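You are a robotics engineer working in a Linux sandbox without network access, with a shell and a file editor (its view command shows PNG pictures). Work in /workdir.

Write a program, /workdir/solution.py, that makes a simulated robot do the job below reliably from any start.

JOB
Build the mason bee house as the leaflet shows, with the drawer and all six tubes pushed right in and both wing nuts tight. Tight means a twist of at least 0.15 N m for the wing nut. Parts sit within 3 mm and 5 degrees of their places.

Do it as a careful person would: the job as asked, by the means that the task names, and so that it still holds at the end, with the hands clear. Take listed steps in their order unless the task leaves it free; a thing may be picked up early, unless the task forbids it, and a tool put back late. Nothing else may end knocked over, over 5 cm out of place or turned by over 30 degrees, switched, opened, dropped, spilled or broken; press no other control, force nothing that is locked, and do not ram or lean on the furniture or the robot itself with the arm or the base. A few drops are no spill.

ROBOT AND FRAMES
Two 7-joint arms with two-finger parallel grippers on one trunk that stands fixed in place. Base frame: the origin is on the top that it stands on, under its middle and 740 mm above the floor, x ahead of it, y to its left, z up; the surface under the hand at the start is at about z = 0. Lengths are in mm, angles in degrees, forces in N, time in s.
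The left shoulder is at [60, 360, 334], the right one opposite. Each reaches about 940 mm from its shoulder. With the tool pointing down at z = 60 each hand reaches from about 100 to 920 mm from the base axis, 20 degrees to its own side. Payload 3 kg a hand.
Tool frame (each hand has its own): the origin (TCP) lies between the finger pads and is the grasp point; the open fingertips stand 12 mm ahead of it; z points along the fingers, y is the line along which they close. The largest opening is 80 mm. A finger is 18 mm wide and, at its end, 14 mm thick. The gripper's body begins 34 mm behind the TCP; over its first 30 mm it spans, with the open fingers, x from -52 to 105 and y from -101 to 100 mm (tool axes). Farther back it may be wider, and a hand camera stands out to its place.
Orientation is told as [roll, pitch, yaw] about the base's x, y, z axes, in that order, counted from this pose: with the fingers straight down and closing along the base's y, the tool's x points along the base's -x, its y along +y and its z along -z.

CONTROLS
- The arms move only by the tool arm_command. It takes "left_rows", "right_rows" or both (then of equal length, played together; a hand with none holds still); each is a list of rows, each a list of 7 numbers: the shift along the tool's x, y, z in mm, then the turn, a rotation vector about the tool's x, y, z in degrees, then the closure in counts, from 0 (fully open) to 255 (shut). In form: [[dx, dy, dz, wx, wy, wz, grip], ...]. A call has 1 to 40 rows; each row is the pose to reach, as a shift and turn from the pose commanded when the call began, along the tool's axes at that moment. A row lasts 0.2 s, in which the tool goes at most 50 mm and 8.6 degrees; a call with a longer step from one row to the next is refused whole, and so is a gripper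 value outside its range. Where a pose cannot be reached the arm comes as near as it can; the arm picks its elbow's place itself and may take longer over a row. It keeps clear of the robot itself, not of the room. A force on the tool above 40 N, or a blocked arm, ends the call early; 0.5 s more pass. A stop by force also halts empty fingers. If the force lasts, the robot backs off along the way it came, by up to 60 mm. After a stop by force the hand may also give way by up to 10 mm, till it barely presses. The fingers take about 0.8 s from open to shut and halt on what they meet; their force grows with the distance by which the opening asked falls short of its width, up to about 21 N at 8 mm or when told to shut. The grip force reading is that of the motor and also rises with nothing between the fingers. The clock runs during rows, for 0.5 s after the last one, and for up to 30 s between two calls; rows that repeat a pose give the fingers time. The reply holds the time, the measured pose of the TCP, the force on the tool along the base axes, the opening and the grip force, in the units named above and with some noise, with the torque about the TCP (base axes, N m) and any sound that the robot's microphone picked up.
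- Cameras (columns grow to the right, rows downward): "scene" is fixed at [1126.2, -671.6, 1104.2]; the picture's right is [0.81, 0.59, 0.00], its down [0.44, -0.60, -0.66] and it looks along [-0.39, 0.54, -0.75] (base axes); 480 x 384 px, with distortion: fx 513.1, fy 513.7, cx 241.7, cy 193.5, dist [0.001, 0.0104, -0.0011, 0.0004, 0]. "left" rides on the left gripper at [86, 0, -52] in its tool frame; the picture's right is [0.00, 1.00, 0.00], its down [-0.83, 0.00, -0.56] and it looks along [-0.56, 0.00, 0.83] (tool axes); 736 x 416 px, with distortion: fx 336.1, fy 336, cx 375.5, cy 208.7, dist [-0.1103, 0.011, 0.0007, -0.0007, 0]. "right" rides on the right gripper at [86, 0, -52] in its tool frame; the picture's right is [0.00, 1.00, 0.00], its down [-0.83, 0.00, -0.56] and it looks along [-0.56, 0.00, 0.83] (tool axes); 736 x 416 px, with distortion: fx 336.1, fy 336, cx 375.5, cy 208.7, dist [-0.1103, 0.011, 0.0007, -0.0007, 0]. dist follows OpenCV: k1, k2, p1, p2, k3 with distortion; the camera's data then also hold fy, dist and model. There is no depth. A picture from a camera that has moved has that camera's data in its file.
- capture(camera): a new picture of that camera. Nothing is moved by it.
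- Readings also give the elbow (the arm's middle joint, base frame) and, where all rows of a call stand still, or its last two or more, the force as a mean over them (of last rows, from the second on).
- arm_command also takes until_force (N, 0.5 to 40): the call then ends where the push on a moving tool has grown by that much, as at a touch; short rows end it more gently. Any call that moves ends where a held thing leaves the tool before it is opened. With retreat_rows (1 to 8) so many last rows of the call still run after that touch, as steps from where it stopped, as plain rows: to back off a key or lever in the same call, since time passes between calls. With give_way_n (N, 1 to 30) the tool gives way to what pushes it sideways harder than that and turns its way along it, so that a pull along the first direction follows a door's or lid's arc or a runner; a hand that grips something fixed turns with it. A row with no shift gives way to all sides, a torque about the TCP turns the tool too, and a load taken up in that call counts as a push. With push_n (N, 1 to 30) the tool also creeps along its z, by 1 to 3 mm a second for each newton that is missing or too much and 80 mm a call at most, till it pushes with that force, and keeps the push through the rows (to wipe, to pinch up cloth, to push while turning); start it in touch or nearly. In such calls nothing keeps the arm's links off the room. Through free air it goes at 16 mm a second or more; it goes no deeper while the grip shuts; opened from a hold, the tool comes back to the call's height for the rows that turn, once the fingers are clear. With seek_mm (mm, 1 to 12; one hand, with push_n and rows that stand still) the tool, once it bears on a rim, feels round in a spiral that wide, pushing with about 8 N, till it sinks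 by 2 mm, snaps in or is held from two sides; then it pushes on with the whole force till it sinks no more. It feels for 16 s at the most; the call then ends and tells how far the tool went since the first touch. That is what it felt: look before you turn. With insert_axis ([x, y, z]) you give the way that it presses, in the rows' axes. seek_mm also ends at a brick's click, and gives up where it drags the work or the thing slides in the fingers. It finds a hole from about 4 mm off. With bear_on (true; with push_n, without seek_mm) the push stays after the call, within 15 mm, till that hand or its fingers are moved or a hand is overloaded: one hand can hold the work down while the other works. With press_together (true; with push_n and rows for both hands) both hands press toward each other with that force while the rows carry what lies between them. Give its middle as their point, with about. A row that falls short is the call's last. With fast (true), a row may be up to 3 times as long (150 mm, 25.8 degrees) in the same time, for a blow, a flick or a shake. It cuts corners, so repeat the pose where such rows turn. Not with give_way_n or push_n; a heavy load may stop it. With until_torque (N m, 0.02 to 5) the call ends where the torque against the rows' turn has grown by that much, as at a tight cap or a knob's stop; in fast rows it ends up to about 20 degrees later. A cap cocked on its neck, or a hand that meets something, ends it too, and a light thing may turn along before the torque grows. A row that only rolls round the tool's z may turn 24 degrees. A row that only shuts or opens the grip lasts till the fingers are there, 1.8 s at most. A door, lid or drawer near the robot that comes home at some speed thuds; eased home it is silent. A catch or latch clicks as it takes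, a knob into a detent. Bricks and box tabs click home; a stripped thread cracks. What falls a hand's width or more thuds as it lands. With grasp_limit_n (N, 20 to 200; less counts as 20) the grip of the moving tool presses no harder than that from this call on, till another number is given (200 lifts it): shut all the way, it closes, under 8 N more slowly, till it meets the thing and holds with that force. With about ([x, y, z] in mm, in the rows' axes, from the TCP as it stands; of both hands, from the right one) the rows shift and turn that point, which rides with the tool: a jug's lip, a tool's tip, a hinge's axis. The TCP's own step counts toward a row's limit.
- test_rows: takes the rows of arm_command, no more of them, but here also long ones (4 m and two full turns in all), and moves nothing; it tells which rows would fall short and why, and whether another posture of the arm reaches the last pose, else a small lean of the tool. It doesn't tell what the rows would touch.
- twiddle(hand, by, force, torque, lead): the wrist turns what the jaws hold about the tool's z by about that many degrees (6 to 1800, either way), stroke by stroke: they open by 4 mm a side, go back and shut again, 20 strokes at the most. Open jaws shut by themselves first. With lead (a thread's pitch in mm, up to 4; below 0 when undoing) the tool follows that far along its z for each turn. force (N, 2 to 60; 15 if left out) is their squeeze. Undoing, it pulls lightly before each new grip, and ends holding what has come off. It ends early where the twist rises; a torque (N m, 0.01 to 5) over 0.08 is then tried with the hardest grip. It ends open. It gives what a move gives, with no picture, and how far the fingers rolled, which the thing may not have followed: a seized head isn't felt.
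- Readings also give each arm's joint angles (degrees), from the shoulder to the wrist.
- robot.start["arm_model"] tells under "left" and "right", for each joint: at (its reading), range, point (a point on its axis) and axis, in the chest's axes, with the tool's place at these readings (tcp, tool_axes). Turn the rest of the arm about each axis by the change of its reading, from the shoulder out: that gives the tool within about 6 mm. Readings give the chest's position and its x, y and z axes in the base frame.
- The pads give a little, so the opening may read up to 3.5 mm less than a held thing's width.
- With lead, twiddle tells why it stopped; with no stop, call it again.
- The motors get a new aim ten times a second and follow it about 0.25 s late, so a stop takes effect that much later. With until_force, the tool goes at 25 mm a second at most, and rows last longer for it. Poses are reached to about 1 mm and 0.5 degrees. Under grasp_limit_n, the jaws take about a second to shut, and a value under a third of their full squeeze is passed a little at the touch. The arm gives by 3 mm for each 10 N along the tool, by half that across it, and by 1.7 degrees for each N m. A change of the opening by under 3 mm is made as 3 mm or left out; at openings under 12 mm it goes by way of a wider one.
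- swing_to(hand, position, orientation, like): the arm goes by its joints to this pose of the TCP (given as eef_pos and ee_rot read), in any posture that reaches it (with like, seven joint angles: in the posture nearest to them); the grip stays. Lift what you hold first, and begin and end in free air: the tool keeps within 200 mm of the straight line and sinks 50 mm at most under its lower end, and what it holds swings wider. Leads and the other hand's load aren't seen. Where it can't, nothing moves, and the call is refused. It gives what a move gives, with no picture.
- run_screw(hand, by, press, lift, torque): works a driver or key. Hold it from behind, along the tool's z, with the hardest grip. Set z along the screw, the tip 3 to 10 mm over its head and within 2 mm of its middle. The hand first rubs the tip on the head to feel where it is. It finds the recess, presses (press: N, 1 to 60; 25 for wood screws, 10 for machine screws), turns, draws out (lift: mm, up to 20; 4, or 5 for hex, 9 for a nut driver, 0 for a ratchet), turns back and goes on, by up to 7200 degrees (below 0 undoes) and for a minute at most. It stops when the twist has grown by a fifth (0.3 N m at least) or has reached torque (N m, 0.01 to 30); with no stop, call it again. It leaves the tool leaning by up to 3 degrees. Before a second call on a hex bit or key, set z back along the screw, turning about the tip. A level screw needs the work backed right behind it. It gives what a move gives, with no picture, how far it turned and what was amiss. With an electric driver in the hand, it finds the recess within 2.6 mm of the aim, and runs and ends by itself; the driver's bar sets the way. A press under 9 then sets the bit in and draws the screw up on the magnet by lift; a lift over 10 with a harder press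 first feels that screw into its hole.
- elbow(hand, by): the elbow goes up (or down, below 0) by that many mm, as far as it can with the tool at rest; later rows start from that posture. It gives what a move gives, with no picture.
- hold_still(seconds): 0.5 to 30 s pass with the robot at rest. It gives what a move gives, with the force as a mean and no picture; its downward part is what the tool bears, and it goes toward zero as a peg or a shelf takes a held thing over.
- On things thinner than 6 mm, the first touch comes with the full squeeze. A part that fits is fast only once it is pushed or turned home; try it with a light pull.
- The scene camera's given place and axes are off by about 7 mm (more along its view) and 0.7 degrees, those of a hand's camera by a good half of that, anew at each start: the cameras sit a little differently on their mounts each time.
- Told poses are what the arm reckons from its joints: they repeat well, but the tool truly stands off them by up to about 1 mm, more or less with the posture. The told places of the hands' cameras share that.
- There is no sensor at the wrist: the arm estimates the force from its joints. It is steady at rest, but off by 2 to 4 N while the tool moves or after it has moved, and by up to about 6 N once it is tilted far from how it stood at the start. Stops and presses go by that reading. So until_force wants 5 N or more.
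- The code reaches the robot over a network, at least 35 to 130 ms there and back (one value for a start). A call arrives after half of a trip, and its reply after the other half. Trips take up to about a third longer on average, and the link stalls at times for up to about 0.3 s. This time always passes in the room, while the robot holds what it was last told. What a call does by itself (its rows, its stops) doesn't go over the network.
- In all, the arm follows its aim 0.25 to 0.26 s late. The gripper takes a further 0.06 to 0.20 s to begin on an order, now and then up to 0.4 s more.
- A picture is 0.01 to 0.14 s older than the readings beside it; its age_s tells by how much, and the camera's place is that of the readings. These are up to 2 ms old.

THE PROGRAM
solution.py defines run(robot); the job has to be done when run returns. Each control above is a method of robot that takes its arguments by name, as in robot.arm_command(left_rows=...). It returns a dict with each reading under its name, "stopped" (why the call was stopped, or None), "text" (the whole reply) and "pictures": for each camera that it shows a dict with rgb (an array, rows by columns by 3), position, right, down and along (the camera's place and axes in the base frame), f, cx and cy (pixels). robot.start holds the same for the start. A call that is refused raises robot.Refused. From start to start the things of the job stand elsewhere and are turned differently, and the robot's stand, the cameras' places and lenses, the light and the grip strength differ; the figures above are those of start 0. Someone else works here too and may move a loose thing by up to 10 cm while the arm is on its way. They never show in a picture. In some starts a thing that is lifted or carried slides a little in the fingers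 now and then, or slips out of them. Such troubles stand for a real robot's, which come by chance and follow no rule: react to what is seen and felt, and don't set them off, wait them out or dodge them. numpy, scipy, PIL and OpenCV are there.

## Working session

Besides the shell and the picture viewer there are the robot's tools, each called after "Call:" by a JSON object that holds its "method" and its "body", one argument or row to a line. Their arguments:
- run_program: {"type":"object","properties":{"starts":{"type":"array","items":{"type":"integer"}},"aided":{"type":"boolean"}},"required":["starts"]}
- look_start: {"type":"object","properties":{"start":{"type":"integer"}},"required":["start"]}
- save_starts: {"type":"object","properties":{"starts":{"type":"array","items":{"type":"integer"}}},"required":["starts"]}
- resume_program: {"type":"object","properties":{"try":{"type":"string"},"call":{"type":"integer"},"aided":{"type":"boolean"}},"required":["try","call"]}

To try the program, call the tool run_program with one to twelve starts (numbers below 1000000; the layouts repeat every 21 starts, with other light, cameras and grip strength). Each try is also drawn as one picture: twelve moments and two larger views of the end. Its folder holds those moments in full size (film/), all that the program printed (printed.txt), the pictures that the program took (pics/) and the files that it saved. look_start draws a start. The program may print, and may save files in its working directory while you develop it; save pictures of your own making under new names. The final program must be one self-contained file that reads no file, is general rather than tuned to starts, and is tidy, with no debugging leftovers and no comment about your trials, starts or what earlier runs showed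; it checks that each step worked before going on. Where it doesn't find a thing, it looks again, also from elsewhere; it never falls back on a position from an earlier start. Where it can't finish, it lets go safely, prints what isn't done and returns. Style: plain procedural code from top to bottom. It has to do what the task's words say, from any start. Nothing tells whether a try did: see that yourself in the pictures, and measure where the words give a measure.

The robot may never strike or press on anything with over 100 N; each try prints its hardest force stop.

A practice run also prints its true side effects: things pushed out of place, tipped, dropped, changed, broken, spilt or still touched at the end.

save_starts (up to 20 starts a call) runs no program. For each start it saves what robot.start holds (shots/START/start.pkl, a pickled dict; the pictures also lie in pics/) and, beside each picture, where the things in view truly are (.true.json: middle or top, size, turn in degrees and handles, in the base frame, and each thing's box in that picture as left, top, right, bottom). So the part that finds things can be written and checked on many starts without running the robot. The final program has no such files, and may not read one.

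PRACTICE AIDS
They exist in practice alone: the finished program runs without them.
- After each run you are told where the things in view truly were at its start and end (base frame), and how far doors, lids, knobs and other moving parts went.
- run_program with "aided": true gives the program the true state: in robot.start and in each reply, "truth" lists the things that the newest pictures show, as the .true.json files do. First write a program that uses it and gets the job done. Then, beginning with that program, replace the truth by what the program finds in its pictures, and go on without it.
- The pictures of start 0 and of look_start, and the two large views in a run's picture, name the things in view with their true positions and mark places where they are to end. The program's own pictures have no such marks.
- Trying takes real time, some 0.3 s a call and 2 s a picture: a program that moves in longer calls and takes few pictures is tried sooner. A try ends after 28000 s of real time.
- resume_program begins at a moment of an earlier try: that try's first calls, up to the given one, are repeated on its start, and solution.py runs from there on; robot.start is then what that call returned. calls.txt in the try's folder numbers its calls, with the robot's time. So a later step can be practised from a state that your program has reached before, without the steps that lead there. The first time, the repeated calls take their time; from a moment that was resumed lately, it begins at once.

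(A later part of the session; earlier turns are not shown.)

```bash
cd /workdir && cat src/f_look.py src/z_run.py
```

```text
# ---------------------------------------------------------------- looking round

AREA = (430, 0), (370, 560)
OVERVIEW = (470, 230, 180), (480, 200, 90), (480, 170, -90)
SECOND_OVERVIEW = (380, 330, 180), (420, 60, 135), (560, 260, 135)
# how a load may have slid: along the tool's x and z, and turned about its y
SLIDES = [(0, 0, 0), (0, 6, 0), (6, 0, 0), (-6, 0, 0)] + [(0, 0, tilt) for tilt in (-10, 10, -22, 22, -34, 34, -46, -60)]


def overviews(spots):
    """Views of the whole table. Each free hand takes its camera to the spots on its own side."""
    views = []
    for hand, side in zip(HANDS, (1, -1)):
        if not busy(hand):
            open_to(hand, 80)
            for x, y, heading in spots:
                pose = aimed(heading * side, 24)
                pose[:3, 3] = (x, y * side, 440) - pose[:3, :3] @ CAMERA[:3, 3]
                if travel(hand, pose):
                    views.append(look(hand))
            park(hand)
    return views


def in_sight(spot, tool, width):
    """Whether no tall thing stands between a hand's camera and a square of some width round a spot."""
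    points = spot + patch((-0.5, 0.5), (-0.5, 0.5), 0) * width
    eye = (tool @ CAMERA)[:3, 3]
    return not any(hidden(apply(inverse(PLACE[n]), points), apply(inverse(PLACE[n]), eye), shape_of(n)["solid"], 0).any()
                   for n in ("shell", "roof", "block", "guard", "leaflet") if n in PLACE)


def views_round(spot, distance=380, count=3):
    """Views of a spot from several sides, taken by a free hand. Beside a wall, only the spot itself need show."""
    views = []
    for width in (30, 0):
        for hand in sorted(HANDS, key=lambda h: np.linalg.norm(ROBOT[h]["points"][0] - spot)):
            if busy(hand) or len(views) > 1:
                continue
            open_to(hand, 80)
            for farther, lean in ((0, 0), (40, -15), (110, -25)):
                for heading in (180, 60, -60, 120, -120, 0):
                    pose = view_pose(aimed(heading, lean), spot, distance + farther)
                    safe = not SLOTS or pose[2, 3] > 320 or in_area(apply(pose, HAND_SKIN), 150).all()
                    if (safe and len(views) < count and all(apart(pose, view["tool"])[1] > 50 for view in views)
                            and in_sight(spot, pose, width) and passable(hand, [pose], 80, room=15) and travel(hand, pose)):
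                        views.append(look(hand))
    return views


def search(name, views, centre, reach):
    """Finds a thing in the views at hand, else from nearer by, else in new views of the whole table."""
    if views:
        if find(views, name, centre, reach):
            return True
        centre = candidates(views, name, centre, reach, 1)[0][0][:2, 3]
    if find(views_round(np.r_[centre, 30]), name, centre, (170, 170)):
        return True
    return find(overviews(OVERVIEW + SECOND_OVERVIEW), name, *AREA)


def check_boards(views):
    """Notes where the boards lie now, as far as the views show them. They are loose, and a finger can drag them."""
    for name in BOARDS if views else ():
        pose, score = fit(views, name, PLACE[name], reaches=(16, 12, 8, 5, 3, 2, 2))
        if score > 0.85 and apart(pose, PLACE[name])[0] > 2.5:
            PLACE[name] = pose
    PLACE["rack"] = PLACE["tube board"]


def topple(name):
    """Pushes over a nut that stands on the tips of its wings. Tells whether a hand got to it."""
    for hand, (local, width, opening), pose in takings(name, topplings(name)):
        open_to(hand, opening)
        if travel(hand, raised(pose @ local, 55)):
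            glide(hand, pose @ local, 4, until_force=8)
            open_to(hand, width)
            glide(hand, raised(pose @ local, 55), 8)
            return True
    return False


def nut_near(name, spot, reach=14, tries=3):
    """Looks from nearby whether a nut stands or lies near a spot. One that is upside down is toppled and sought anew."""
    views = views_round(spot + (0, 0, 8), 190, 2)
    check_boards(views)
    for view in views if spot[2] > 20 else ():
        still_there(view, "roof")
    if not (views and nut_at(views, name, spot, reach, (0, 4, 8) if spot[2] > 20 and reach < 50 else (0,))):
        return False
    if tries and lean_of(PLACE[name]) > 160 and topple(name):
        return nut_near(name, np.r_[PLACE.pop(name)[:2, 3], spot[2]], 30, tries - 1)
    return True


def nut_among(name, views, centre, reach, count=3, margin=130):
    """Looks for a nut at the most striking spots in some views."""
    check_boards(views)
    return bool(views) and any(nut_near(name, spot) for spot in nut_spots(views, centre, reach, count, margin))


def find_again(name):
    """Looks for a thing where it last was, then farther and farther away."""
    if name not in NUTS:
        return search(name, [], middle_of(name)[:2], None)
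    if name in PLACE:
        spot = np.r_[middle_of(name)[:2], floor_of(name)]
        del PLACE[name]
        if nut_near(name, spot, 25) or spot[2] < 20 and nut_among(name, views_round(spot), spot[:2], (170, 170)):
            return True
    if "roof" in FITTED and nut_near(name, apply(PLACE["roof"], (0, 0, 10)), 100):
        return True
    return (nut_among(name, overviews(OVERVIEW + SECOND_OVERVIEW), *AREA, 4)
            or any(nut_among(name, views_round(middle_of("shell") + apply(turn(0, 0, way), (130, 0, -70))),
                             middle_of("shell")[:2], (220, 220), 2) for way in range(0, 360, 90))
            or nut_among(name, overviews(OVERVIEW + SECOND_OVERVIEW), *AREA, 10, 300))


def survey():
    """Finds everything on the table, and how the cameras sit on their mounts."""
    views = overviews(OVERVIEW)
    for hand in HANDS:
        WHITE[hand] = table_tint([view for view in views if view["hand"] == hand])
    for name in ("shell", "roof", "block", "drawer"):
        PLACE[name] = candidates(views, name, *AREA, 1)[0][0]
    PLACE.update(adjust(views, PLACE, (5, 5, 2, 2, 2, 3), (12, 12, 8, 5, 3, 2, 2), HANDS))
    PLACE.update(adjust(views, PLACE, (5, 5, 2, 2, 2, 3), (8, 8, 5, 3, 2, 2), HANDS, pads=True))
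    if not all(search(name, views, *AREA) for name in ("leaflet", "shell", "roof", "guard", "block", "drawer", *TUBES)):
        return False
    tubes = np.median([middle_of(name) for name in TUBES], 0)
    strays = [name for name in TUBES if np.linalg.norm(middle_of(name) - tubes) > 150]
    if not (all(search(name, views, tubes[:2], (130, 130)) for name in strays)
            and search("tube board", views, tubes[:2], (130, 130))
            and search("roof board", views, middle_of("guard")[:2], (190, 190))):
        return False
    if apply(inverse(PLACE["tube board"]), tubes)[1] > 0:
        PLACE["tube board"] = PLACE["tube board"] @ turn(0, 0, 180)
    PLACE["rack"], PLACE["stand"] = PLACE["tube board"], PLACE["guard"]
    SLOTS.extend(sorted((PLACE[name] for name in TUBES), key=lambda at: -apart(at, PLACE["shell"])[0]))
    PLACE.update(zip(TUBES, SLOTS))
    for name in NUTS:
        nut_among(name, views, *AREA)
    return True


def front_view(hand, distance=230):
    """A view down on the house's front, by this hand if it can get there, or None."""
    target = apply(PLACE["shell"], (0, -70, 70))
    for turns in (((90, 58), (90, 45)), ((-90, 15), (0, 25), (180, 25))):
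        for viewer in (hand, other(hand)):
            for heading, lean in turns:
                pose = view_pose(PLACE["shell"] @ aimed(heading, lean), target, distance)
                if not busy(viewer) and passable(viewer, [pose], gap_of(viewer), room=12) and travel(viewer, pose):
                    return look(viewer)
    return None


def still_there(view, name):
    """Tells whether a thing shows about where it is thought to be, and notes its exact pose."""
    if name in NUTS:
        return nut_at([view], name, np.r_[middle_of(name)[:2], floor_of(name)], 7)
    before, tilt = (levelled(name), 0.03) if name == "shell" else (PLACE[name], 0.3)

    def rated(start, reaches):
        pose = adjust([view], {name: start}, (10, 10, 0.3, tilt, tilt, 10), reaches)[name]
        score = alignment(view, *shown_edges(view, name, pose), np.zeros((1, 3)), 0.7)[0]
        return score - 0.006 * apart(before, pose)[0], pose

    score, pose = rated(before, (12, 8, 5, 3, 2, 2))
    if score < 0.62 or apart(before, pose)[0] > 3:
        fits = [rated(start, (5, 3, 2, 2)) for start in sweep(view, name, before)]
        score, pose = max([(score, pose), *fits], key=lambda entry: entry[0])
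    if score < 0.27 or agreement([view], name, pose) < 0.45:
        return False
    put(name, pose)
    return True


def check_house(hand):
    """Notes where the house stands now, looking for it if need be. Gives a view of its front, or None."""
    top = "roof" if "roof" in FITTED else "shell"
    for _ in range(2):
        view = front_view(hand)
        if view and still_there(view, top):
            return view
        if not find_again(top):
            break
    return None


def still_held(view, freedom=(3, 3, 3, 3, 3, 3)):
    """Tells whether the hand's load shows in its fingers, and notes how it sits there.

    A tube's far end is out of sight, so the tube is taken to be pitched as before unless it has clearly drooped.
    The guard's lower end is told from the slot next to it by its colour.
    """
    name, grasp = HELD[view["hand"]]
    fits = []
    for x, z, tilt in SLIDES[:1] if name in NUTS else SLIDES:
        start = view["tool"] @ shift(x, 0, z) @ turn(0, tilt, 0) @ grasp
        fits.append(fit([view], name, start, freedom, (5, 3, 2, 2) if name in NUTS else (12, 8, 5, 3, 2, 2)))
        if fits[-1][1] > 0.75:
            break
    pose, score = max(fits, key=lambda entry: entry[1])
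    if name in TUBES and abs(apply(inverse(view["tool"] @ grasp) @ pose, (0, 60, 0))[2]) < 3.2:
        pose = fit([view], name, view["tool"] @ grasp, (3, 3, 0.01, 0.01, 3, 3), (5, 3, 2, 2))[0]
    elif len(fits) > 1:
        pose, score = fit([view], name, pose, freedom, (8, 5, 3, 2, 2))
    if name == "guard":
        pose = fit([hues_of(view)], name, pose, (3, 1, 0.1, 1, 3, 0.01), (10, 6, 4, 2))[0]
    if score > 0.45:
        HELD[view["hand"]] = name, inverse(view["tool"]) @ pose
    return score > 0.45


def by_mouth(view, name, home):
    """The pose of a tube that sticks in the block, found by its mouth, which is greyer than its wall. Or None."""
    outs = np.arange(-4, 45, 0.25)[:, None, None] * (0, -1, 0)
    greys = []
    for radii in ((1, 2, 3, 4), (6.5, 7.5)):
        pixels = project(view, apply(home, np.vstack([ring_edges((0, -60, 0), 1, r)[0] for r in radii]) + outs))
        greys.append(sample(view["tint"], pixels).mean(1) @ (-1, 1))
    score = greys[0] - greys[1]
    for twin in set(TUBES) & set(FITTED) - {name}:
        score[np.linalg.norm(pixels.mean(1) - project(view, apply(PLACE[twin], (0, -60, 0))), axis=1) < 7] = 0
    return home @ shift(*outs[score.argmax(), 0]) if score.max() > 0.2 else None


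def by_edges(view, name, home):
    """The pose of a part on its way into the house, or None."""
    way = way_in(name)
    freedom = (*(0.6 + 2.4 * np.abs(way)), 0.3, 0.3, 0.3) if way[1] else (1.5, 1.5, 3, 2, 2, 1)
    starts = [home @ shift(*-out * way) for out in range(0, 46 if way[1] else 23, 3)]
    pose, score = max((fit([view], name, start, freedom, (4, 2, 2)) for start in starts), key=lambda entry: entry[1])
    return pose if score >= 0.5 else None


def short_of_home(view, name, home):
    """How far a part in the house is from its home along its way in, or None if it doesn't show there."""
    home = PLACE["shell"] @ home
    pose = (by_mouth if name in TUBES else by_edges)(view, name, home)
    if pose is None:
        return None
    PLACE[name] = pose
    corners = shape_of(name)["skin"]
    return ((corners - apply(inverse(home) @ pose, corners)) @ way_in(name)).max()


# ---------------------------------------------------------------- the job

def start_up(robot):
    for table in (ROBOT, WHITE, PLACE, HELD, TAKEN, FITTED, SLOTS, HOLDING, BLOCKED):
        table.clear()
    ROBOT.update(robot=robot, now=robot.start)
    for hand in HANDS:
        ROBOT[hand] = read_arm(robot.start, hand)
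        ROBOT[hand]["parked"] = solve(hand, PARKED[hand])
        GRIP[hand], MOUNT[hand] = 0, np.eye(4)


def bring_near(name):
    """Moves a part that can't be taken by a grasp that does for building it in."""
    arrange(name, lambda spare: any(liftings(name, GRASPS[name])))


def fit_drawer():
    for nut in NUTS:
        clear_site(nut)
    bring_near("drawer")
    arrange("shell", drawer_goes_in)
    return install("drawer", HOMES["drawer"])


def all_home():
    """Sees that the drawer and the tubes are still home, and pushes back what has crept out."""
    view = check_house(hands_for("drawer")[0])
    shorts = {name: view and short_of_home(view, name, FITTED[name]) for name in ("drawer", *TUBES)}
    for name, short in shorts.items():
        if short is None or short > 1.5:
            home = FITTED.pop(name)
            PLACE[name] = PLACE["shell"] @ home @ shift(0, -(short or 20), 0)
            if not seat(hands_for(name)[0], name, home):
                return False
    put("shell", PLACE["shell"])
    return True


def step(name):
    """Does the leaflet's step for a part."""
    BLOCKED.clear()
    if name == "drawer":
        return fit_drawer()
    if name == "block":
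        bring_near("block")
        arrange("shell", rest_goes_in)
    if name in TUBES:
        return install(name, FITTED["block"] @ TUBE_HOMES[TUBES.index(name)])
    if name == "guard" and not all_home():
        return False
    if name in NUTS:
        return screw_on(name, STUDS[NUTS.index(name)])
    if name == "roof":
        for nut in NUTS:
            clear_for(nut)
    return install(name, HOMES[name])


def run(robot):
    start_up(robot)
    if survey():
        for name in PARTS:
            if not step(name):
                break
    for hand in HANDS:
        release(hand)
        put_back(hand)
    for hand in HANDS:
        park(hand)
    missing = [name for name in PARTS if name not in FITTED]
    print("Not done: " + ", ".join(missing) if missing else "The bee house is built.")
```

```bash
cd /workdir && cat src/g_hand.py src/h_nuts.py
```

```text
# ---------------------------------------------------------------- handling

def take(hand, name, grasp):
    """Takes hold of a thing, after a last look from just above it."""
    local, width, opening = grasp
    open_to(hand, opening)
    if not travel(hand, raised(PLACE[name] @ local, 55)) or not still_there(look(hand), name):
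        return False
    goal = PLACE[name] @ local
    if apart(tool_of(hand), goal)[1] > 20 or not passable(hand, [raised(goal, 28), goal], opening, (name,), 1, 0.5):
        return False
    settle(hand, raised(goal, 28))
    low = name in NUTS and lean_of(PLACE[name]) > 45
    glide(hand, raised(goal, 2 * low), 4, until_force=12)
    if arrived(hand, raised(goal, 2 * low), 2.5):
        if low:
            glide(hand, raised(goal, -7), 1, until_force=7)
            glide(hand, raised(tool_of(hand), 0.5))
        open_to(hand, 0)
        if width - 5 < gap_of(hand) < opening - 4:
            TAKEN[hand] = tool_of(hand), opening, PLACE[name]
            HELD[hand] = name, inverse(tool_of(hand)) @ PLACE.pop(name)
            return True
        open_to(hand, opening)
        if name in NUTS:
            BLOCKED.append((hand, goal))
    glide(hand, raised(goal, 55))
    return False


def carried(hand, pose):
    """The tool's pose that gives its load this pose."""
    return pose @ inverse(HELD[hand][1])


def let_go(hand, opening):
    """Opens the fingers and lifts them clear."""
    name, grasp = HELD.pop(hand)
    put(name, tool_of(hand) @ grasp)
    open_to(hand, opening)
    tool = tool_of(hand)
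    glide(hand, shift(*-25 * PLACE[name][:3, 1]) @ tool if name in TUBES else raised(tool, 45), 15)


def move(name, goal, hand, grasp, lift):
    """Lifts a thing a little, or not at all, and sets it down at another pose."""
    if not take(hand, name, grasp):
        return False
    glide(hand, raised(tool_of(hand), lift), 8)
    start, end = tool_of(hand) @ HELD[hand][1], raised(goal, lift)
    length, angle = apart(start, end)
    shares = eased(int(max(length / (15 if lift else 5), angle / 5)) + 2)
    fine = holds(hand) and play(hand, [carried(hand, between(start, end, share)) for share in shares])
    if holds(hand):
        glide(hand, raised(tool_of(hand), -lift), 4, until_force=15)
        let_go(hand, grasp[2])
    if fine:
        put(name, goal)
    return still_there(look(hand), name) and fine


def arrange(name, need):
    """Moves a thing, if it has to be moved for a need to be met. A nut in a cramped spot is first got into the open."""
    for spare in (6, 4, 3):
        if need(spare):
            return True
        plan = plan_place(name, need, moving_grasps(name))
        if plan is None and name in NUTS:
            plan = plan_place(name, lambda more: in_reach(name, more // 2 + 3), rough_grasps(name))
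        if plan is None or all(np.less(apart(PLACE[name], plan[0]), (4, 3))):
            break
        if not move(name, *plan) and not find_again(name):
            return False
    return bool(need(3))


def arrange_house(rider, need):
    """Arranges the house, together with a part that is in or on it but not yet home."""
    FITTED[rider] = inverse(PLACE["shell"]) @ PLACE[rider]
    arrange("roof" if "roof" in FITTED else "shell", need)
    del FITTED[rider]


def aim(hand, slack):
    """Takes a look at the load and the shell. Tells whether both show, and the load has slid by less than the slack."""
    name, before = HELD[hand]
    view = look(hand)
    if not still_held(view) or name != "roof" and not still_there(view, "shell"):
        return False
    if name in TUBES:
        put("shell", levelled("shell"))
    points = shape_of(name)["skin"]
    return np.linalg.norm(apply(before, points) - apply(HELD[hand][1], points), axis=1).max() < slack


def line_up(hand, name, home):
    """Takes the load to the start of its way in, after a look from above that. Tells whether it can go on."""
    if not (travel(hand, carried(hand, raised(way_of(name, home)[0], 22))) and holds(hand) and aim(hand, np.inf)):
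        return False
    tools = [carried(hand, pose) for pose in way_of(name, home)]
    return passable(hand, tools, TAKEN[hand][1], ("shell",), 1, 1) and glide(hand, tools[0], 8)


def depth_of(hand, home):
    """How far the hand's load has entered the house."""
    name, grasp = HELD[hand]
    return (inverse(on_way(name, home, 0)) @ tool_of(hand) @ grasp)[:3, 3] @ way_in(name)


def enter(hand, name, home, nudge):
    """Takes the load along its way into the house. Tells whether it got to where it is let go."""
    if not (settle(hand, carried(hand, on_way(name, home, -5) @ nudge)) and aim(hand, 7)
            and settle(hand, carried(hand, on_way(name, home, -4) @ nudge))
            and glide(hand, carried(hand, on_way(name, home, 8) @ nudge), 1.6, until_force=7)
            and aim(hand, 7) and depth_of(hand, home) > 5):
        return False
    end = carried(hand, way_of(name, home)[1] @ between(np.eye(4), nudge, 0.5))
    glide(hand, end, 5, until_force=12)
    return apart(tool_of(hand), end)[0] < 16


def bring(hand, name, home):
    """Brings the load into the house, trying a little aside where it doesn't enter."""
    way = way_in(name)
    for x, y in ((0, 0), (0, 0), (0, 1), (0, -1), (1, 0), (-1, 0)):
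        if not line_up(hand, name, home):
            break
        if enter(hand, name, home, shift(*(np.cross((1, 0, 0), way) * y + (x, 0, 0)) * (1.4 if way[1] else 0.8))):
            return True
        back = max(depth_of(hand, home), -10) + (40 if name in TUBES else 16)
        glide(hand, shift(*-back * on_way(name, home, 0)[:3, :3] @ way) @ tool_of(hand), 6)
        if not holds(hand):
            break
    return False


def holds(hand):
    """Whether the hand still has its load. If not, it is noted as lying below, and the hand goes up."""
    if hand in HELD and gap_of(hand) < 1.5:
        name, grasp = HELD.pop(hand)
        pose = tool_of(hand) @ grasp
        roofed = "roof" in FITTED and (np.abs(apply(inverse(PLACE["roof"]), pose[:3, 3])[:2]) < 95).all()
        put(name, flat(*pose[:2, 3], PLACE["roof"][2, 3] + 10 if roofed else ground_at(pose[:3, 3]), yaw_of(pose)))
        glide(hand, raised(tool_of(hand), 80), 15)
    return hand in HELD


def resting_places(hand):
    """The poses in which the hand's load can be set down: where it was taken, then some free ones."""
    name, stood = HELD[hand][0], TAKEN[hand][2]
    yield stood
    park(hand)
    yield stood
    PLACE[name] = stood
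    places = free_places(name)
    del PLACE[name]
    yield from places[::len(places) // 12 + 1]


def put_back(hand):
    """Sets down a load that the hand still has. A drooping tube is set on its far end first."""
    if not holds(hand):
        return
    name, (taken, opening, stood) = HELD[hand][0], TAKEN[hand]
    for place in resting_places(hand):
        if not holds(hand):
            return
        first = tool = place @ inverse(stood) @ taken
        if name in TUBES:
            x, y, z = apply(place, (0, 60, 0)) - apply(tool @ HELD[hand][1], (0, 60, 0))
            first = shift(x, y, max(z, 0)) @ tool
        if travel(hand, raised(first, 45)):
            break
    if holds(hand):
        glide(hand, raised(tool_of(hand), first[2, 3] - tool_of(hand)[2, 3]), 3, until_force=8)
        if first is not tool and apart(tool_of(hand), first)[0] < 15:
            glide(hand, tool, 3, until_force=8)
            HELD[hand] = name, inverse(tool) @ place
        let_go(hand, opening)


def build_in(name, home):
    """Takes a part and brings it into the house. Gives the hand that did it, or None."""
    for _ in range(7):
        if not any(arrange(thing, lambda spare: plan_part(name, home, max(spare - 4, 2))) for thing in (name, "shell")):
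            if not (arrange("shell", lambda spare: in_reach(name, spare // 3)) and find_again(name)):
                return None
            continue
        hand, grasp, PLACE[name] = best_plan(name, home)
        if name == "roof" and not check_house(hand):
            return None
        if take(hand, name, grasp):
            glide(hand, raised(tool_of(hand), 30), 8)
            for again in (True, False):
                if holds(hand) and still_held(look(hand)) and bring(hand, name, home):
                    let_go(hand, grasp[2])
                    if kind_of(name) not in PUSHES or still_there(look(hand), name):
                        return hand
                if not (again and holds(hand) and park(hand) and check_house(other(hand))):
                    break
            put_back(hand)
        if hand in HELD:
            return None
        if fell_in(hand, name, home):
            return hand
        if not find_again(name):
            return None
    return None


def fell_in(hand, name, home):
    """Whether a part that was lost next to its place in the house is there."""
    if np.linalg.norm(middle_of(name)[:2] - apply(PLACE["shell"] @ home, shape_of(name)["middle"])[:2]) > 60:
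        return False
    stood = PLACE.pop(name)
    view = check_house(hand)
    if view and short_of_home(view, name, home) is not None:
        return True
    PLACE[name] = stood
    return False


def back_up(hand, home, postures):
    """Sets a hand's shut fingers behind the shell, if there is room for that."""
    pose = plan_backing(hand, home, postures)
    if pose is not None:
        open_to(hand, 0)
        if travel(hand, pose @ shift(0, 0, -25), alone=False):
            HOLDING.add(hand)
            glide(hand, pose, 5, until_force=8)


def release(hand):
    if hand in HOLDING:
        glide(hand, tool_of(hand) @ shift(0, 0, -35), 8)
        HOLDING.remove(hand)


def push_in(hand, name, home, force):
    """Pushes a part in with shut fingers; for a firm push the other hand backs the house. Gives how far short it stays."""
    arrange_house(name, lambda spare: plan_push(name, home, spare=max(spare - 4, 2)))
    plan = plan_push(name, home, (hand, other(hand))) or plan_push(name, home, spare=2)
    if plan is None:
        return None
    hand, goal = plan
    way = (PLACE["shell"] @ home)[:3, 1]
    out = max((PLACE["shell"] @ home)[:3, 3] @ way - PLACE[name][:3, 3] @ way, 0)
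    open_to(hand, 0)
    if not travel(hand, shift(*-way * (out + 10)) @ goal):
        return None
    if force > 15:
        back_up(other(hand), home, [joints_of(hand), solve(hand, goal, spare=2)])
    glide(hand, shift(*way * (1.5 + 0.75 * force * busy(other(hand)))) @ goal, 2, until_force=force)
    view = look(hand)
    PLACE[name] = PLACE["shell"] @ home
    seen = still_there(view, "shell")
    short = PUSHES[kind_of(name)][0][1] - apply(inverse(PLACE["shell"] @ home) @ view["tool"], FINGER_EDGE[:3, 3])[1]
    PLACE[name] = PLACE["shell"] @ home @ shift(0, -max(short, 0), 0)
    glide(hand, shift(*-way * 30) @ tool_of(hand), 8)
    release(other(hand))
    return short if seen and (force <= 15 or check_house(hand)) else None


def press_down(hand, name, home, force):
    """Presses on the top of a part with shut fingers. Gives how far from home a corner of it may be after that, or None."""
    top = shift(0, 0, shape_of(name)["high"][2] + 12)
    for heading in range(0, 360, 45):
        pose = PLACE[name] @ top @ aimed(heading, 0)
        if passable(hand, [raised(pose, 30), raised(pose, 2)], 0, (name,)):
            open_to(hand, 0)
            if travel(hand, raised(pose, 15)):
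                touched = not glide(hand, raised(pose, -25), 2, until_force=force)
                height = (inverse(PLACE["shell"] @ home @ top) @ tool_of(hand))[2, 3] - 1
                glide(hand, raised(tool_of(hand), 40))
                return 2 * height if touched and height > -3 else None
    return None


def seat(hand, name, home):
    """Brings a part in the house home and checks that, by sight or by where the push on it ends."""
    for force in (12, 24, 30, 30):
        if kind_of(name) in PUSHES:
            short = push_in(hand, name, home, force)
        else:
            view = look(hand) if name == "roof" else check_house(hand)
            short = view and short_of_home(view, name, home)
            if short is not None and short >= SLACK[name]:
                short = press_down(hand, name, home, force)
        if short is None:
            check_house(hand)
        elif short < SLACK[kind_of(name)]:
            seen = inverse(PLACE["shell"]) @ PLACE[name]
            FITTED[name] = flat(*seen[:2, 3], home[2, 3], yaw_of(seen)) if name == "block" else home
            put("shell", PLACE["shell"])
            return True
    return False


def install(name, home):
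    hand = build_in(name, home)
    return bool(hand) and seat(hand, name, home)


# ---------------------------------------------------------------- the wing nuts

def clear_site(name):
    """Moves a nut that lies where the house is built to a spot where it can be taken."""
    if name in PLACE and not off_site(name):
        arrange(name, lambda spare: off_site(name) and any(liftings(name, nut_grasps(name))))


def clear_for(name):
    """Moves a nut to where it can be taken and stood up once the roof is on."""
    return ((name in PLACE or find_again(name))
            and arrange(name, lambda spare: supposing({"roof": HOMES["roof"]}, 0, plan_standing, name, spare)))


def slide_away(name, stud):
    """Slides the house away from a nut, if it can be to where a stud stays in reach."""
    before = apart(PLACE["shell"], PLACE[name])[0]
    arrange("roof", lambda spare: apart(PLACE["shell"], PLACE[name])[0] > before + 5 * spare
            and (spare < 4 or stud_in_reach(stud, 2)))


def stand_up(name):
    """Stands a nut on the roof."""
    plan = plan_standing(name)
    if plan is None or not take(plan[0], name, plan[1]):
        return
    hand, grasp, goal = plan
    ledge = inverse(PLACE["roof"]) @ goal
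    glide(hand, raised(tool_of(hand), 45), 8)
    if holds(hand) and travel(hand, carried(hand, raised(goal, 30))) and holds(hand):
        if still_there(look(hand), "roof"):
            goal = carried(hand, PLACE["roof"] @ ledge)
            settle(hand, raised(goal, 5))
            glide(hand, raised(goal, -0.5), 1.5, until_force=6)
            let_go(hand, grasp[2])
    put_back(hand)


def steady(hand, stud, postures):
    """Presses down on the roof with shut fingers and keeps pressing, clear of the other arm's postures."""
    open_to(hand, 0)
    for pose in (pose for spare in (7, 2) for pose in steadyings(hand, stud, postures, spare)):
        if travel(hand, raised(pose, 25), alone=False):
            HOLDING.add(hand)
            glide(hand, raised(pose, 5), 10)
            glide(hand, raised(pose, -4), 1.5, until_force=6)
            order("arm_command", **{hand + "_rows": [[0, 0, 0, 0, 0, 0, GRIP[hand]]] * 8},
                  push_n=15, insert_axis=(-tool_of(hand)[2, :3]).tolist(), bear_on=True)
            return


def roll(hand, angle, step=12, **options):
    """Turns the tool about its own axis."""
    rows = [[0, 0, 0, 0, 0, float(angle * share), GRIP[hand]] for share in eased(int(abs(angle) / step) + 2)]
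    return order("arm_command", **{hand + "_rows": rows}, **options)


def rolled(hand, start):
    """How far the tool has turned about its own axis from a pose: -90 to 270 degrees."""
    return wrap(yaw_of(inverse(start) @ tool_of(hand)) - 90) + 90


def over(hand, start, stud, height):
    """The tool's pose, turned like the start, that has the held nut's base at a height above a stud's foot."""
    pose = start.copy()
    pose[:3, 3] = apply(stud, (0, 0, height)) - start[:3, :3] @ HELD[hand][1][:3, 3]
    return pose


def aim_nut(hand, stud):
    """Takes a look at the nut in the hand and at the roof. Gives the stud's pose, or None."""
    view = look(hand)
    if not still_held(view, (0.3, 2, 3, 0.1, 0.1, 3)) or not still_there(view, "roof"):
        return None
    return fit([view], "stud", PLACE["roof"] @ stud, (1, 1, 0.05, 0.1, 0.1, 1), (5, 3, 2, 2))[0]


def set_on(hand, stud, start, postures):
    """Sets the nut in the hand on a stud and gives it the first half turn, while the other hand steadies the house."""
    if not travel(hand, over(hand, start, PLACE["roof"] @ stud, 35)) or aim_nut(hand, stud) is None:
        return False
    steady(other(hand), stud, postures)
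    settle(hand, over(hand, start, PLACE["roof"] @ stud, 19))
    seen = aim_nut(hand, stud)
    if seen is None:
        return False
    settle(hand, over(hand, start, seen, 13))
    glide(hand, over(hand, start, seen, 5), 1, until_force=5)
    if (tool_of(hand) @ HELD[hand][1])[2, 3] - seen[2, 3] > 8:
        order("arm_command", **{hand + "_rows": [[0, 0, 0, 0, 0, 0, GRIP[hand]]] * 2}, push_n=6, seek_mm=4)
    roll(hand, 180, push_n=5)
    name, grasp = HELD.pop(hand)
    put(name, tool_of(hand) @ grasp)
    open_to(hand, 42)
    return True


def seen_on(hand, name, stud, start, height):
    """Looks at the roof from two sides with open fingers. Tells whether the nut is on the stud, below this height."""
    views = []
    for angle in (180, 0):
        roll(hand, angle - rolled(hand, start), 20)
        views.append(look(hand))
        still_there(views[-1], "roof")
    foot = apply(PLACE["roof"], stud[:3, 3])
    return (nut_at(views, name, foot, 3, range(-2, 10)) and lean_of(PLACE[name]) < 5
            and PLACE[name][2, 3] - foot[2] < height)


def twist_of(hand):
    """The torque against a turn to the right about the tool's axis."""
    return -tool_of(hand)[:3, 2] @ ROBOT["now"][hand + "_wrist_torque"]


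def strain_of(twists):
    """By how much the latest twists together have been clearly above the usual one."""
    return np.cumsum(np.array(twists[::-1]) - np.median(twists) - 0.2).max()


def stroke(hand, start, twists):
    """Turns a nut on by half a turn. Tells whether it came tight: the twist stays high, or its wings pry the fingers."""
    open_to(hand, 0)
    loose, careful = gap_of(hand), 1
    for _ in range(35):
        left = 180 - rolled(hand, start)
        if left < 3:
            break
        if careful or strain_of(twists) > 0:
            roll(hand, min(6, left))
            careful = max(careful - 1, 0)
        elif not roll(hand, left, until_torque=0.3):
            careful = 5
        twists.append(twist_of(hand))
        if strain_of(twists) > 0.6 or gap_of(hand) > loose + 1.2:
            return True
    return False


def turn_down(hand, name, stud, start):
    """Turns a nut that sits on a stud down till it is tight. Turns of the open fingers first show what no twist reads as."""
    if not seen_on(hand, name, stud, start, 9):
        return False
    twists = []
    for _ in range(7):
        roll(hand, 6)
        twists.append(twist_of(hand))
    start, top = start.copy(), apply(PLACE["roof"], stud[:3, 3])[2]
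    for count in range(20):
        start[:3, 3] = *PLACE[name][:2, 3], top + max(15, 19 - count / 2)
        roll(hand, -rolled(hand, start), 20)
        glide(hand, start)
        tight = stroke(hand, start, twists)
        open_to(hand, 42)
        if tight:
            return seen_on(hand, name, stud, start, 2)
    return False


def plan_screwing(name, stud):
    """A hand and a grasp for an upright nut, where the turning starts and the arm's postures in it, or None."""
    for spare in (7, 2) if lean_of(PLACE[name]) < 45 else ():
        for hand, grasp, _ in liftings(name, hub_grasps(name)):
            plan = without(name, plan_turning, stud, hand, spare)
            if plan:
                return hand, grasp, *plan
    return None


def on_stud(name, stud):
    """Whether a nut sits upright on a stud, below its tip."""
    x, y, z = apply(inverse(PLACE["roof"] @ stud), PLACE[name][:3, 3])
    return np.hypot(x, y) < 7 and z < 8 and lean_of(PLACE[name]) < 5


def turn_on(name, stud):
    """Turns a nut that already sits on a stud down, with either hand. Tells whether it came tight."""
    for hand in hands_for(name):
        plan = plan_turning(stud, hand, 2)
        if plan:
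            open_to(hand, 42)
            if travel(hand, raised(plan[0], 25)):
                steady(other(hand), stud, plan[1])
                return let_off(hand, turn_down(hand, name, stud, plan[0]))
    return False


def let_off(hand, outcome):
    """Takes both hands off the roof, and passes the outcome of their work on."""
    glide(hand, raised(tool_of(hand), 40), 10)
    release(other(hand))
    put_back(hand)
    return outcome


def put_on(name, stud):
    """Takes an upright nut to a stud and turns it down. Tells whether it came tight.

    A lying nut is only stood up, and from one that can't be got at the house is slid away.
    """
    plan = plan_screwing(name, stud)
    if plan is None:
        if clear_for(name):
            stand_up(name)
        elif name in PLACE:
            slide_away(name, stud)
        return False
    hand, grasp, start, postures = plan
    if not take(hand, name, grasp):
        return False
    glide(hand, raised(tool_of(hand), 45), 8)
    return let_off(hand, gap_of(hand) < 15 and set_on(hand, stud, start, postures) and turn_down(hand, name, stud, start))


def screw_on(name, stud):
    """Screws a nut on a stud and tightens it."""
    for _ in range(9):
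        if not find_again(name):
            return False
        if floor_of(name) > 20:
            arrange_house(name, lambda spare: without(name, stud_in_reach, stud, max(spare - 4, 2)))
        if turn_on(name, stud) if on_stud(name, stud) else put_on(name, stud):
            FITTED[name] = FITTED["roof"] @ stud @ turn(0, 0, yaw_of(PLACE[name]) - yaw_of(PLACE["roof"]))
            check_house(HANDS[0])
            return True
    return False
```

```bash
cd /workdir && cat src/e_plan.py
```

```text
# ---------------------------------------------------------------- planning

BLOCK_HOME = shift(0, 19.5, 47.7)
HOMES = {"drawer": shift(0, -52.5, 11.7), "block": BLOCK_HOME, "guard": shift(0, -71.7, 47.7), "roof": shift(0, -6, 136)}
TUBE_HOMES = [shift(x, -15, z - 0.7) for x, _, z in HOLES]      # in the block's frame, the lower row first


def grasps(width, opening, points, turns):
    """Grasps: the tool's pose in the thing's frame, the width between the pads and the opening to come with."""
    return [(shift(*point) @ aimed(*angles), width, opening) for angles in turns for point in points]


ACROSS, ALONG = ((0, 0), (180, 0)), ((90, 0), (-90, 0))
GRASPS = {
    "shell": grasps(12, 34, [(x, 76.5, 118) for x in (0, 15, -15)], ACROSS)
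    + grasps(12, 26, [(x, 76.5, 128) for x in (25, -25)], ACROSS),
    "drawer": grasps(7, 17, [(19, -26.5, 24)], ACROSS[:1]) + grasps(7, 17, [(-19, -26.5, 24)], ACROSS[1:]),
    "block": grasps(17.8, 38, [(0, 0, 80)], ALONG) + grasps(17.8, 38, [(0, 15, 80), (0, -15, 80)], ALONG)
    + grasps(17.8, 38, [(0, 0, 83)], [(90, -20), (-90, -20)]),
    "guard": grasps(6, 26, [(0, 0, 84), (20, 0, 84), (-20, 0, 84)], ACROSS),
    "roof": grasps(20, 40, [(0, 0, 24), (0, 20, 24), (0, -20, 24)], ALONG),
    "tube": grasps(13, 19, [(0, -59.5, 3)], [(90, 33), (90, 26), (90, 40)]),
}
MOVING_GRASPS = {
    "drawer": grasps(7, 17, [(19, -26.5, 24), (-19, -26.5, 24)], ACROSS)
    + grasps(5.1, 15, [(-57.2, 10, 24), (57.2, 10, 24)], ALONG) + grasps(5.2, 15, [(0, 45.8, 24)], ACROSS),
    "block": GRASPS["block"]
    + grasps(17.8, 38, [(0, 0, 83)], [(heading, lean) for lean in (20, -42, 42) for heading in (90, -90)]),
    "tube": grasps(13, 19, [(0, y, 7) for y in (0, 15, -15, 35, -35)], ALONG)
    + grasps(13, 19, [(0, y, 14.3) for y in (0, 30, -30)], ALONG),
}

# kind -> where it begins to enter the house and where it is let go, as shifts from its home
WAYS = {"drawer": ((0, -78.5, 1.8), (0, -29, 0.6)), "block": ((0, 0, 87.5), (0, 0, 0)),
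        "guard": ((0, 0, 87.5), (0, 0, 0)), "roof": ((0, 0, 20), (0, 0, -1)), "tube": ((0, -95, 0.9), (0, -37, 0.7))}
# kind -> the point that is pushed on, and the leans of the tool that can do it
PUSHES = {"drawer": ((0, -48.5, 13), (35, 25, 45)), "tube": ((0, -60, 0), (58, 65))}
FINGER_EDGE = shift(9, 0, 12)
# kind -> how far from home a part's farthest corner may seem to be
SLACK = {"drawer": 1.5, "tube": 1.3, "block": 2.5, "guard": 2.8, "roof": 5.5}


def put(name, pose):
    """Notes where a thing is. The shell and the parts that are built in go together."""
    if name in FITTED:
        name, pose = "shell", pose @ inverse(FITTED[name])
    PLACE[name] = pose
    if name == "shell":
        PLACE.update({part: pose @ local for part, local in FITTED.items()})


def without(name, test, *arguments, **options):
    """What a test gives if a thing is out of the way."""
    stood = PLACE.pop(name)
    result = test(*arguments, **options)
    PLACE[name] = stood
    return result


def hands_for(name):
    """The hands, the one whose shoulder is nearer to the thing first."""
    return sorted(HANDS, key=lambda hand: np.linalg.norm(ROBOT[hand]["points"][0] - middle_of(name)))


def floor_of(name):
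    """The height of what a nut rests on."""
    lowest = apply(PLACE[name], (0, 0, 8.5))[2] - 7.5
    return min((0, 8, apply(PLACE["roof"], (0, 0, 10))[2]), key=lambda level: abs(level - lowest))


def pinch(name, point, heading, lean, above=0):
    """The tool's pose in a nut's frame that has a point between the pads and the fingertips just clear of the floor."""
    pose = aimed(heading, lean)
    height = floor_of(name) + above + 1.4 + np.abs(pose[2, :3]) @ FINGER_EDGE[:3, 3]
    pose[:3, 3] = point + pose[:3, 2] * (height - point[2]) / pose[2, 2]
    return inverse(PLACE[name]) @ pose


def hub_grasps(name):
    hub = apply(PLACE[name], (0, 0, 4.6))
    return [(pinch(name, hub, yaw_of(PLACE[name]) + side, 0, 0.8), 12.6, 30) for side in (0, 180)]


def wing_grasps(name):
    """Grasps of a nut by the tips of its wings. That of a lying nut has the camera above when the nut is stood up."""
    pose = PLACE[name]
    turns = [(yaw_of(pose) + side, 0) for side in (90, -90)]
    if lean_of(pose) > 45:
        turns = [(np.degrees(np.arctan2(pose[1, 2], pose[0, 2])), lean) for lean in (0, -10)]
    return [(pinch(name, apply(pose, (0, 0, 13)), *angles), 33, 42) for angles in turns]


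def nut_grasps(name):
    """The grasps with which a nut can be stood up. One that is upside down has none."""
    lean = lean_of(PLACE[name])
    return (wing_grasps(name) if lean < 160 else []) + (hub_grasps(name) if lean < 45 else [])


def topplings(name):
    """Grasps beside a nut that is upside down: as the fingers close, the one pushes it over."""
    middle, yaw = middle_of(name), yaw_of(PLACE[name])
    return [(pinch(name, apply(flat(*middle, yaw), (0, aside, 0)), yaw + side, lean, 9), 24, 54)
            for lean in (0, -22, 22) for aside in (12, -12) for side in (0, 180)]


def nut_pinches(name, turns, stances):
    """Grasps round a nut's middle, turned by some angles from its wings. A stance is height, lean and shift."""
    middle, yaw = apply(PLACE[name], (0, 0, 7.5)), yaw_of(PLACE[name])
    return [(pinch(name, apply(flat(*middle, yaw + angle), (aside + lean / 8, 0, 0)), yaw + angle, lean, above),
             12, 42 if angle % 180 else 30) for above, lean, aside in stances for angle in turns]


def moving_grasps(name):
    """Grasps that do for moving a thing aside."""
    if name not in NUTS:
        return MOVING_GRASPS.get(kind_of(name), GRASPS[kind_of(name)])
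    return nut_pinches(name, (0, 180, 90, -90, 105, -75, 75, -105), ((0, 0, 0), (0, -22, 0), (0, 0, 5), (0, 0, -5)))


def rough_grasps(name):
    """Grasps that may get a nut out of a cramped spot, though it turns in them or they take it above a board's edge."""
    stances = [(above, lean, aside) for above, aside in ((0, 0), (0, 5), (0, -5), (8, 0)) for lean in (0, -25, 25, 45)]
    return nut_pinches(name, sorted(range(0, 360, 15), key=lambda angle: abs(wrap(4 * angle))), stances)


def takings(name, options, hands=None):
    """The hands and grasps by which a thing can be taken, each with the pose that the thing is then said to have."""
    for hand in hands or hands_for(name):
        poses = [PLACE[name]]
        if name in TUBES:
            way = poses[0][:3, 1] * np.sign(poses[0][:3, 1] @ (ROBOT[hand]["points"][0] - poses[0][:3, 3]))
            level = flat(*poses[0][:3, 3], np.degrees(np.arctan2(-way[0], way[1]))) @ turn(np.degrees(way[2]), 0, 0)
            poses = [level, level @ turn(0, 0, 180)] if options is GRASPS["tube"] else poses
        for pose in poses:
            for grasp in options:
                if passable(hand, [raised(pose @ grasp[0], 55), pose @ grasp[0]], grasp[2], (name,)):
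                    yield hand, grasp, pose


def liftings(name, options, hands=None):
    """The takings by which a thing can also be lifted high: not those below the other, parked hand."""
    hands = [hand for hand in hands or hands_for(name) if np.linalg.norm((PARKED[other(hand)][:3, 3] - middle_of(name))[:2]) > 220]
    return takings(name, options, hands) if hands else ()


def way_in(name):
    """The direction in which a part goes in, in its own frame."""
    return np.array([0, 1, 0] if kind_of(name) in PUSHES else [0, 0, -1])


def on_way(name, home, depth):
    """The part's pose when it has entered the house by so much."""
    return PLACE["shell"] @ home @ shift(*WAYS[kind_of(name)][0] + depth * way_in(name))


def way_of(name, home):
    """The part's poses clear of the house and where it is let go."""
    return on_way(name, home, -40 if name in TUBES else -16), PLACE["shell"] @ home @ shift(*WAYS[kind_of(name)][1])


def plan_part(name, home, spare=5, hands=None):
    """A taking with which the part can also be built in, or None."""
    way = way_of(name, home)
    if load_room(name, way[0], ("shell", *FITTED, *BOARDS)) < 5 + spare / 2:
        return None
    for hand, grasp, pose in liftings(name, GRASPS[kind_of(name)], hands):
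        if without(name, passable, hand, [at @ grasp[0] for at in way], grasp[2], ("shell",), spare):
            return hand, grasp, pose
    return None


def best_plan(name, home):
    """As plan_part, by the nearer hand if it has some room to spare."""
    plans = (plan_part(name, home, spare, [hand]) for spares in ((9, 5), (2,)) for hand in hands_for(name) for spare in spares)
    return next(filter(None, plans), None)


def plan_push(name, home, hands=HANDS, spare=5):
    """A hand, and its pose when its shut fingers have pushed the part home, or None."""
    point, leans = PUSHES[kind_of(name)]
    end = PLACE["shell"] @ home @ shift(*point) @ shift(-0.12 * home[0, 3], 0, 0)
    back = shift(*end[:3, 1] * (WAYS[kind_of(name)][1][1] - 15))
    for hand in hands:
        for lean in leans:
            pose = end @ aimed(90, lean) @ inverse(FINGER_EDGE)
            if without(name, passable, hand, [back @ pose, pose], 0, spare=spare):
                return hand, pose
    return None


def plan_backing(hand, home, postures, spare=4):
    """The pose in which a hand's shut fingers stand behind the shell, in line with the push on a part, or None."""
    for height in home[2, 3] + np.array([10, 30]):
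        for lean in (55, 42, 68):
            for aside in (0, 25, -25, 50, -50):
                edge = shift(home[0, 3], 83.5 + 13.5 * abs(np.sin(np.radians(aside))), np.clip(height, 45, 122))
                pose = PLACE["shell"] @ edge @ aimed(aside - 90, lean) @ inverse(FINGER_EDGE)
                if all(passable(hand, [pose @ shift(0, 0, -25), pose], 0, ("shell", *FITTED), spare, other_joints=joints)
                       for joints in postures):
                    return pose
    return None


def drawer_goes_in(spare):
    return goes_in("drawer", HOMES["drawer"], spare)


def supposing(homes, drift, test, *arguments):
    """What a test gives once some more parts are built in and the house has been pushed back by so much."""
    places, fitted = dict(PLACE), dict(FITTED)
    FITTED.update({**homes, **fitted})
    put("shell", PLACE["shell"] @ shift(0, drift, 0))
    result = test(*arguments)
    for table, before in ((PLACE, places), (FITTED, fitted)):
        table.clear()
        table.update(before)
    return result


def goes_in(name, home, spare):
    """Whether a part is built in or can be. A tube may be tight, so the other hand has to get behind the house."""
    if name in FITTED:
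        return True
    plan = plan_part(name, home, spare)
    if plan is None or kind_of(name) not in PUSHES:
        return plan is not None
    push = plan_push(name, home, (plan[0], other(plan[0])), spare)
    return bool(push) and (name == "drawer" or plan_backing(other(push[0]), home, [solve(*push)], spare / 2) is not None)


def in_reach(name, ways, grips=moving_grasps):
    """Whether a thing can be taken in so many ways."""
    return len(list(islice(takings(name, grips(name)), ways))) == ways


def stud_in_reach(stud, spare):
    return any(plan_turning(stud, hand, spare) for hand in HANDS)


def averted(pose):
    """By how much the shell's front is turned away from the tubes' board."""
    x, y, _ = apply(inverse(pose), PLACE["tube board"][:3, 3])
    return abs(np.degrees(np.arctan2(x, -y)))


def rest_goes_in(spare):
    """Whether all the parts after the drawer can be built in where the shell stands, which gives way to the pushes."""
    end = PLACE["shell"] @ BLOCK_HOME @ shift(0, -75, 18) @ aimed(90, 58)
    if spare > 3 and averted(PLACE["shell"]) > 50 or solve(hands_for(TUBES[5])[0], end, spare=spare) is None:
        return False
    done, far = {"drawer": HOMES["drawer"]}, 20 + spare
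    for name, home, drift in [("block", BLOCK_HOME, 0), (TUBES[0], BLOCK_HOME @ TUBE_HOMES[0], 0),
                              (TUBES[5], BLOCK_HOME @ TUBE_HOMES[2], far), ("guard", HOMES["guard"], far),
                              ("roof", HOMES["roof"], far)]:
        if not supposing(done, drift, goes_in, name, home, spare):
            return False
        if name == "guard" and not all(supposing(done, 8, in_reach, nut, spare // 4 * 2, rough_grasps)
                                       for nut in NUTS if nut in PLACE):
            return False
        done[name] = home
    return all(supposing(done, 15, stud_in_reach, stud, spare // 2) for stud in STUDS)


def off_site(name):
    """Whether a thing is out of the space between the boards, where the house is built."""
    frame = inverse(PLACE["tube board"])
    x, y, _ = apply(frame, middle_of(name))
    return x * np.sign(apply(frame, middle_of("roof board"))[0]) < 100 or abs(y) > 180


def too_heavy(name):
    """Whether a thing is part of the house, and that has become too heavy to be lifted."""
    return "block" in FITTED and name in ("shell", *FITTED)


def house_room(step):
    """The room round the house after a shift."""
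    return min(load_room(part, step @ PLACE[part], ("shell", *FITTED)) for part in ("shell", *FITTED))


def slides(name):
    """The poses of a part of the house to which the whole can be slid, short of the table's edge, the nearer ones first."""
    frame, found = inverse(PLACE["tube board"]), []
    least, edge = np.clip(house_room(np.eye(4)) - 1, 0.5, 6), min((frame @ PLACE[name])[1, 3] - 5, -60)
    for way in range(0, 360, 20):
        for twist in (0, 0.25, -0.25, 1, -1):
            for length in range(12, 160, 12):
                goal = shift(*apply(turn(0, 0, way), (length, 0, 0))) @ PLACE[name] @ turn(0, 0, twist * length)
                if abs(twist * length) > 60 or (frame @ goal)[1, 3] < edge or house_room(goal @ inverse(PLACE[name])) < least:
                    break
                found.append((length * (1 + abs(twist)), goal))
    return [goal for _, goal in sorted(found, key=lambda entry: entry[0])]


def free_places(name):
    """Poses on and between the boards where a thing has room, the roomier and nearer ones first.

    Once the drawer is in, the shell had best face the tubes, with room behind it.
    """
    if too_heavy(name):
        return slides(name)
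    if name in TUBES:
        empty = [slot for slot in SLOTS if distances(slot[None, :3, 3], (name,))[0] > 10]
        return sorted((slot @ turn(0, 0, yaw) for slot in empty for yaw in (0, 180)), key=lambda at: sum(apart(PLACE[name], at)))
    stance = np.eye(4)
    if name in NUTS:
        stance = shift(*-PLACE[name][:2, 3], -floor_of(name)) @ PLACE[name]
    frame = PLACE["tube board"]
    corners = np.vstack([apply(inverse(frame) @ PLACE[board], shape_of(board)["points"]) for board in BOARDS])
    body = apply(stance, shape_of(name)["skin"])
    low, high = body.min(0), body.max(0)
    foot = patch(*[np.linspace(a, b, int((b - a) / 12) + 2) for a, b in zip(low[:2], high[:2])], 7)
    edge = max(20, 0.9 * (high - low)[:2].min() / 2)
    skip = (name, *FITTED) if name == "shell" else (name,)
    found = []
    for spot in apply(frame, patch(*[np.arange(a + edge, b - edge, 17) for a, b in
                                     zip(corners.min(0)[:2], corners.max(0)[:2])], 0)):
        ground = ground_at(spot)
        if distances(np.array([[*spot[:2], ground + 7]]), skip + BOARDS * bool(ground))[0] < edge:
            continue
        for yaw in range(0, 360, 15 if name == "shell" else 30):
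            pose = flat(*spot[:2], ground, yaw_of(frame) + yaw)
            room = distances(apply(pose, foot), skip + BOARDS * bool(ground)).min()
            if room > 9 and (ground_at(apply(pose, foot * 1.05)) == ground).all():
                moved, turned = apart(PLACE[name], pose @ stance)
                if name == "shell" and FITTED:
                    moved, turned = moved / 2, 4 * averted(pose)
                    room = distances(apply(pose @ shift(0, 22, 0), foot), skip).min()
                found.append((moved + 0.3 * turned - 4 * min(room, 30), pose @ stance))
    return [pose for _, pose in sorted(found, key=lambda entry: entry[0])]


def plan_move(name, goal, options):
    """One of some takings, and a height at which a thing can be moved to a pose with it, or None."""
    way = [between(PLACE[name], goal, share) for share in np.linspace(0, 1, 31)]
    for lift in (0,) if too_heavy(name) else (10, 19, 33, 48, 108):
        if not lift or min(load_room(name, raised(pose, lift - 3), FITTED if name == "shell" else ()) for pose in way) > 5:
            for hand, grasp, _ in options:
                tools = [raised(pose, max(lift - 3, 0)) @ grasp[0] for pose in way[::3]] + [goal @ grasp[0]]
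                if without(name, passable, hand, tools, grasp[2]):
                    return hand, grasp, lift
            return None
    return None


def plan_place(name, need, grips):
    """A pose of a thing at which a need is met, with the move by one of some grasps that takes it there, or None."""
    start = PLACE[name]
    options = list(islice(takings(name, grips), 12))
    places = free_places(name) if options else []
    for spare, goals in ((14, places[:80]), (8, places[:700]), (3, places[:200])):
        for goal in goals:
            put(name, goal)
            fine = need(spare)
            put(name, start)
            move = fine and plan_move(name, goal, options)
            if move:
                return goal, *move
    return None


STUDS = shift(-68, 0, 10), shift(68, 0, 10)                             # in the roof's frame
LEDGES = [shift(x, y, 10) for x in (-62, 62) for y in (-67, 67)]        # where a nut can be stood on the roof


def plan_standing(name, spare=5):
    """A taking with which a nut can be stood on the roof, and its pose there, or None."""
    for hand, grasp, _ in liftings(name, nut_grasps(name)):
        goals = [PLACE["roof"] @ ledge @ turn(0, 0, yaw) for ledge in LEDGES for yaw in range(0, 360, 15)]
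        goals = [goal for goal in goals if without(name, hand_room, goal @ grasp[0], grasp[2]) > 3.5]
        for need in (20, spare):
            for goal in goals:
                if without(name, passable, hand, [raised(goal, 45) @ grasp[0], goal @ grasp[0]], grasp[2], spare=need):
                    return hand, grasp, goal
    return None


def steadyings(hand, stud, postures, spare):
    """The poses in which a hand's shut fingers rest on the roof, across from a stud and clear of the other arm."""
    for lean in (55, 42, 68, 30):
        for y in (-72, 72):
            spot = PLACE["roof"] @ shift(-stud[0, 3], y, 10)
            for aside in (0, 30, -30, 60, -60):
                pose = spot @ aimed(np.degrees(np.arctan2(-y, stud[0, 3])) + aside, lean) @ shift(9, 0, -12)
                if all(passable(hand, [raised(pose, 25), pose], 0, ("roof", "shell"), spare, other_joints=joints)
                       for joints in postures):
                    yield pose


def plan_turning(stud, hand, spare=5):
    """The pose from which a hand can turn a nut by half a turn while the other steadies the house, and its postures."""
    for heading in range(0, 360, 20):
        start = PLACE["roof"] @ stud @ shift(0, 0, 17) @ aimed(heading, 0)
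        sweep = [start @ turn(0, 0, angle) for angle in range(0, 181, 45)]
        if passable(hand, [raised(start, 45)] + sweep, 42, NUTS, spare + 5):
            postures = follow(hand, start, sweep[2], solve(hand, start))
            postures = postures and postures + (follow(hand, sweep[2], sweep[4], postures[-1]) or [])
            if postures and next(steadyings(other(hand), stud, postures[::6], spare), None) is not None:
                return start, postures[::6]
    return None
```

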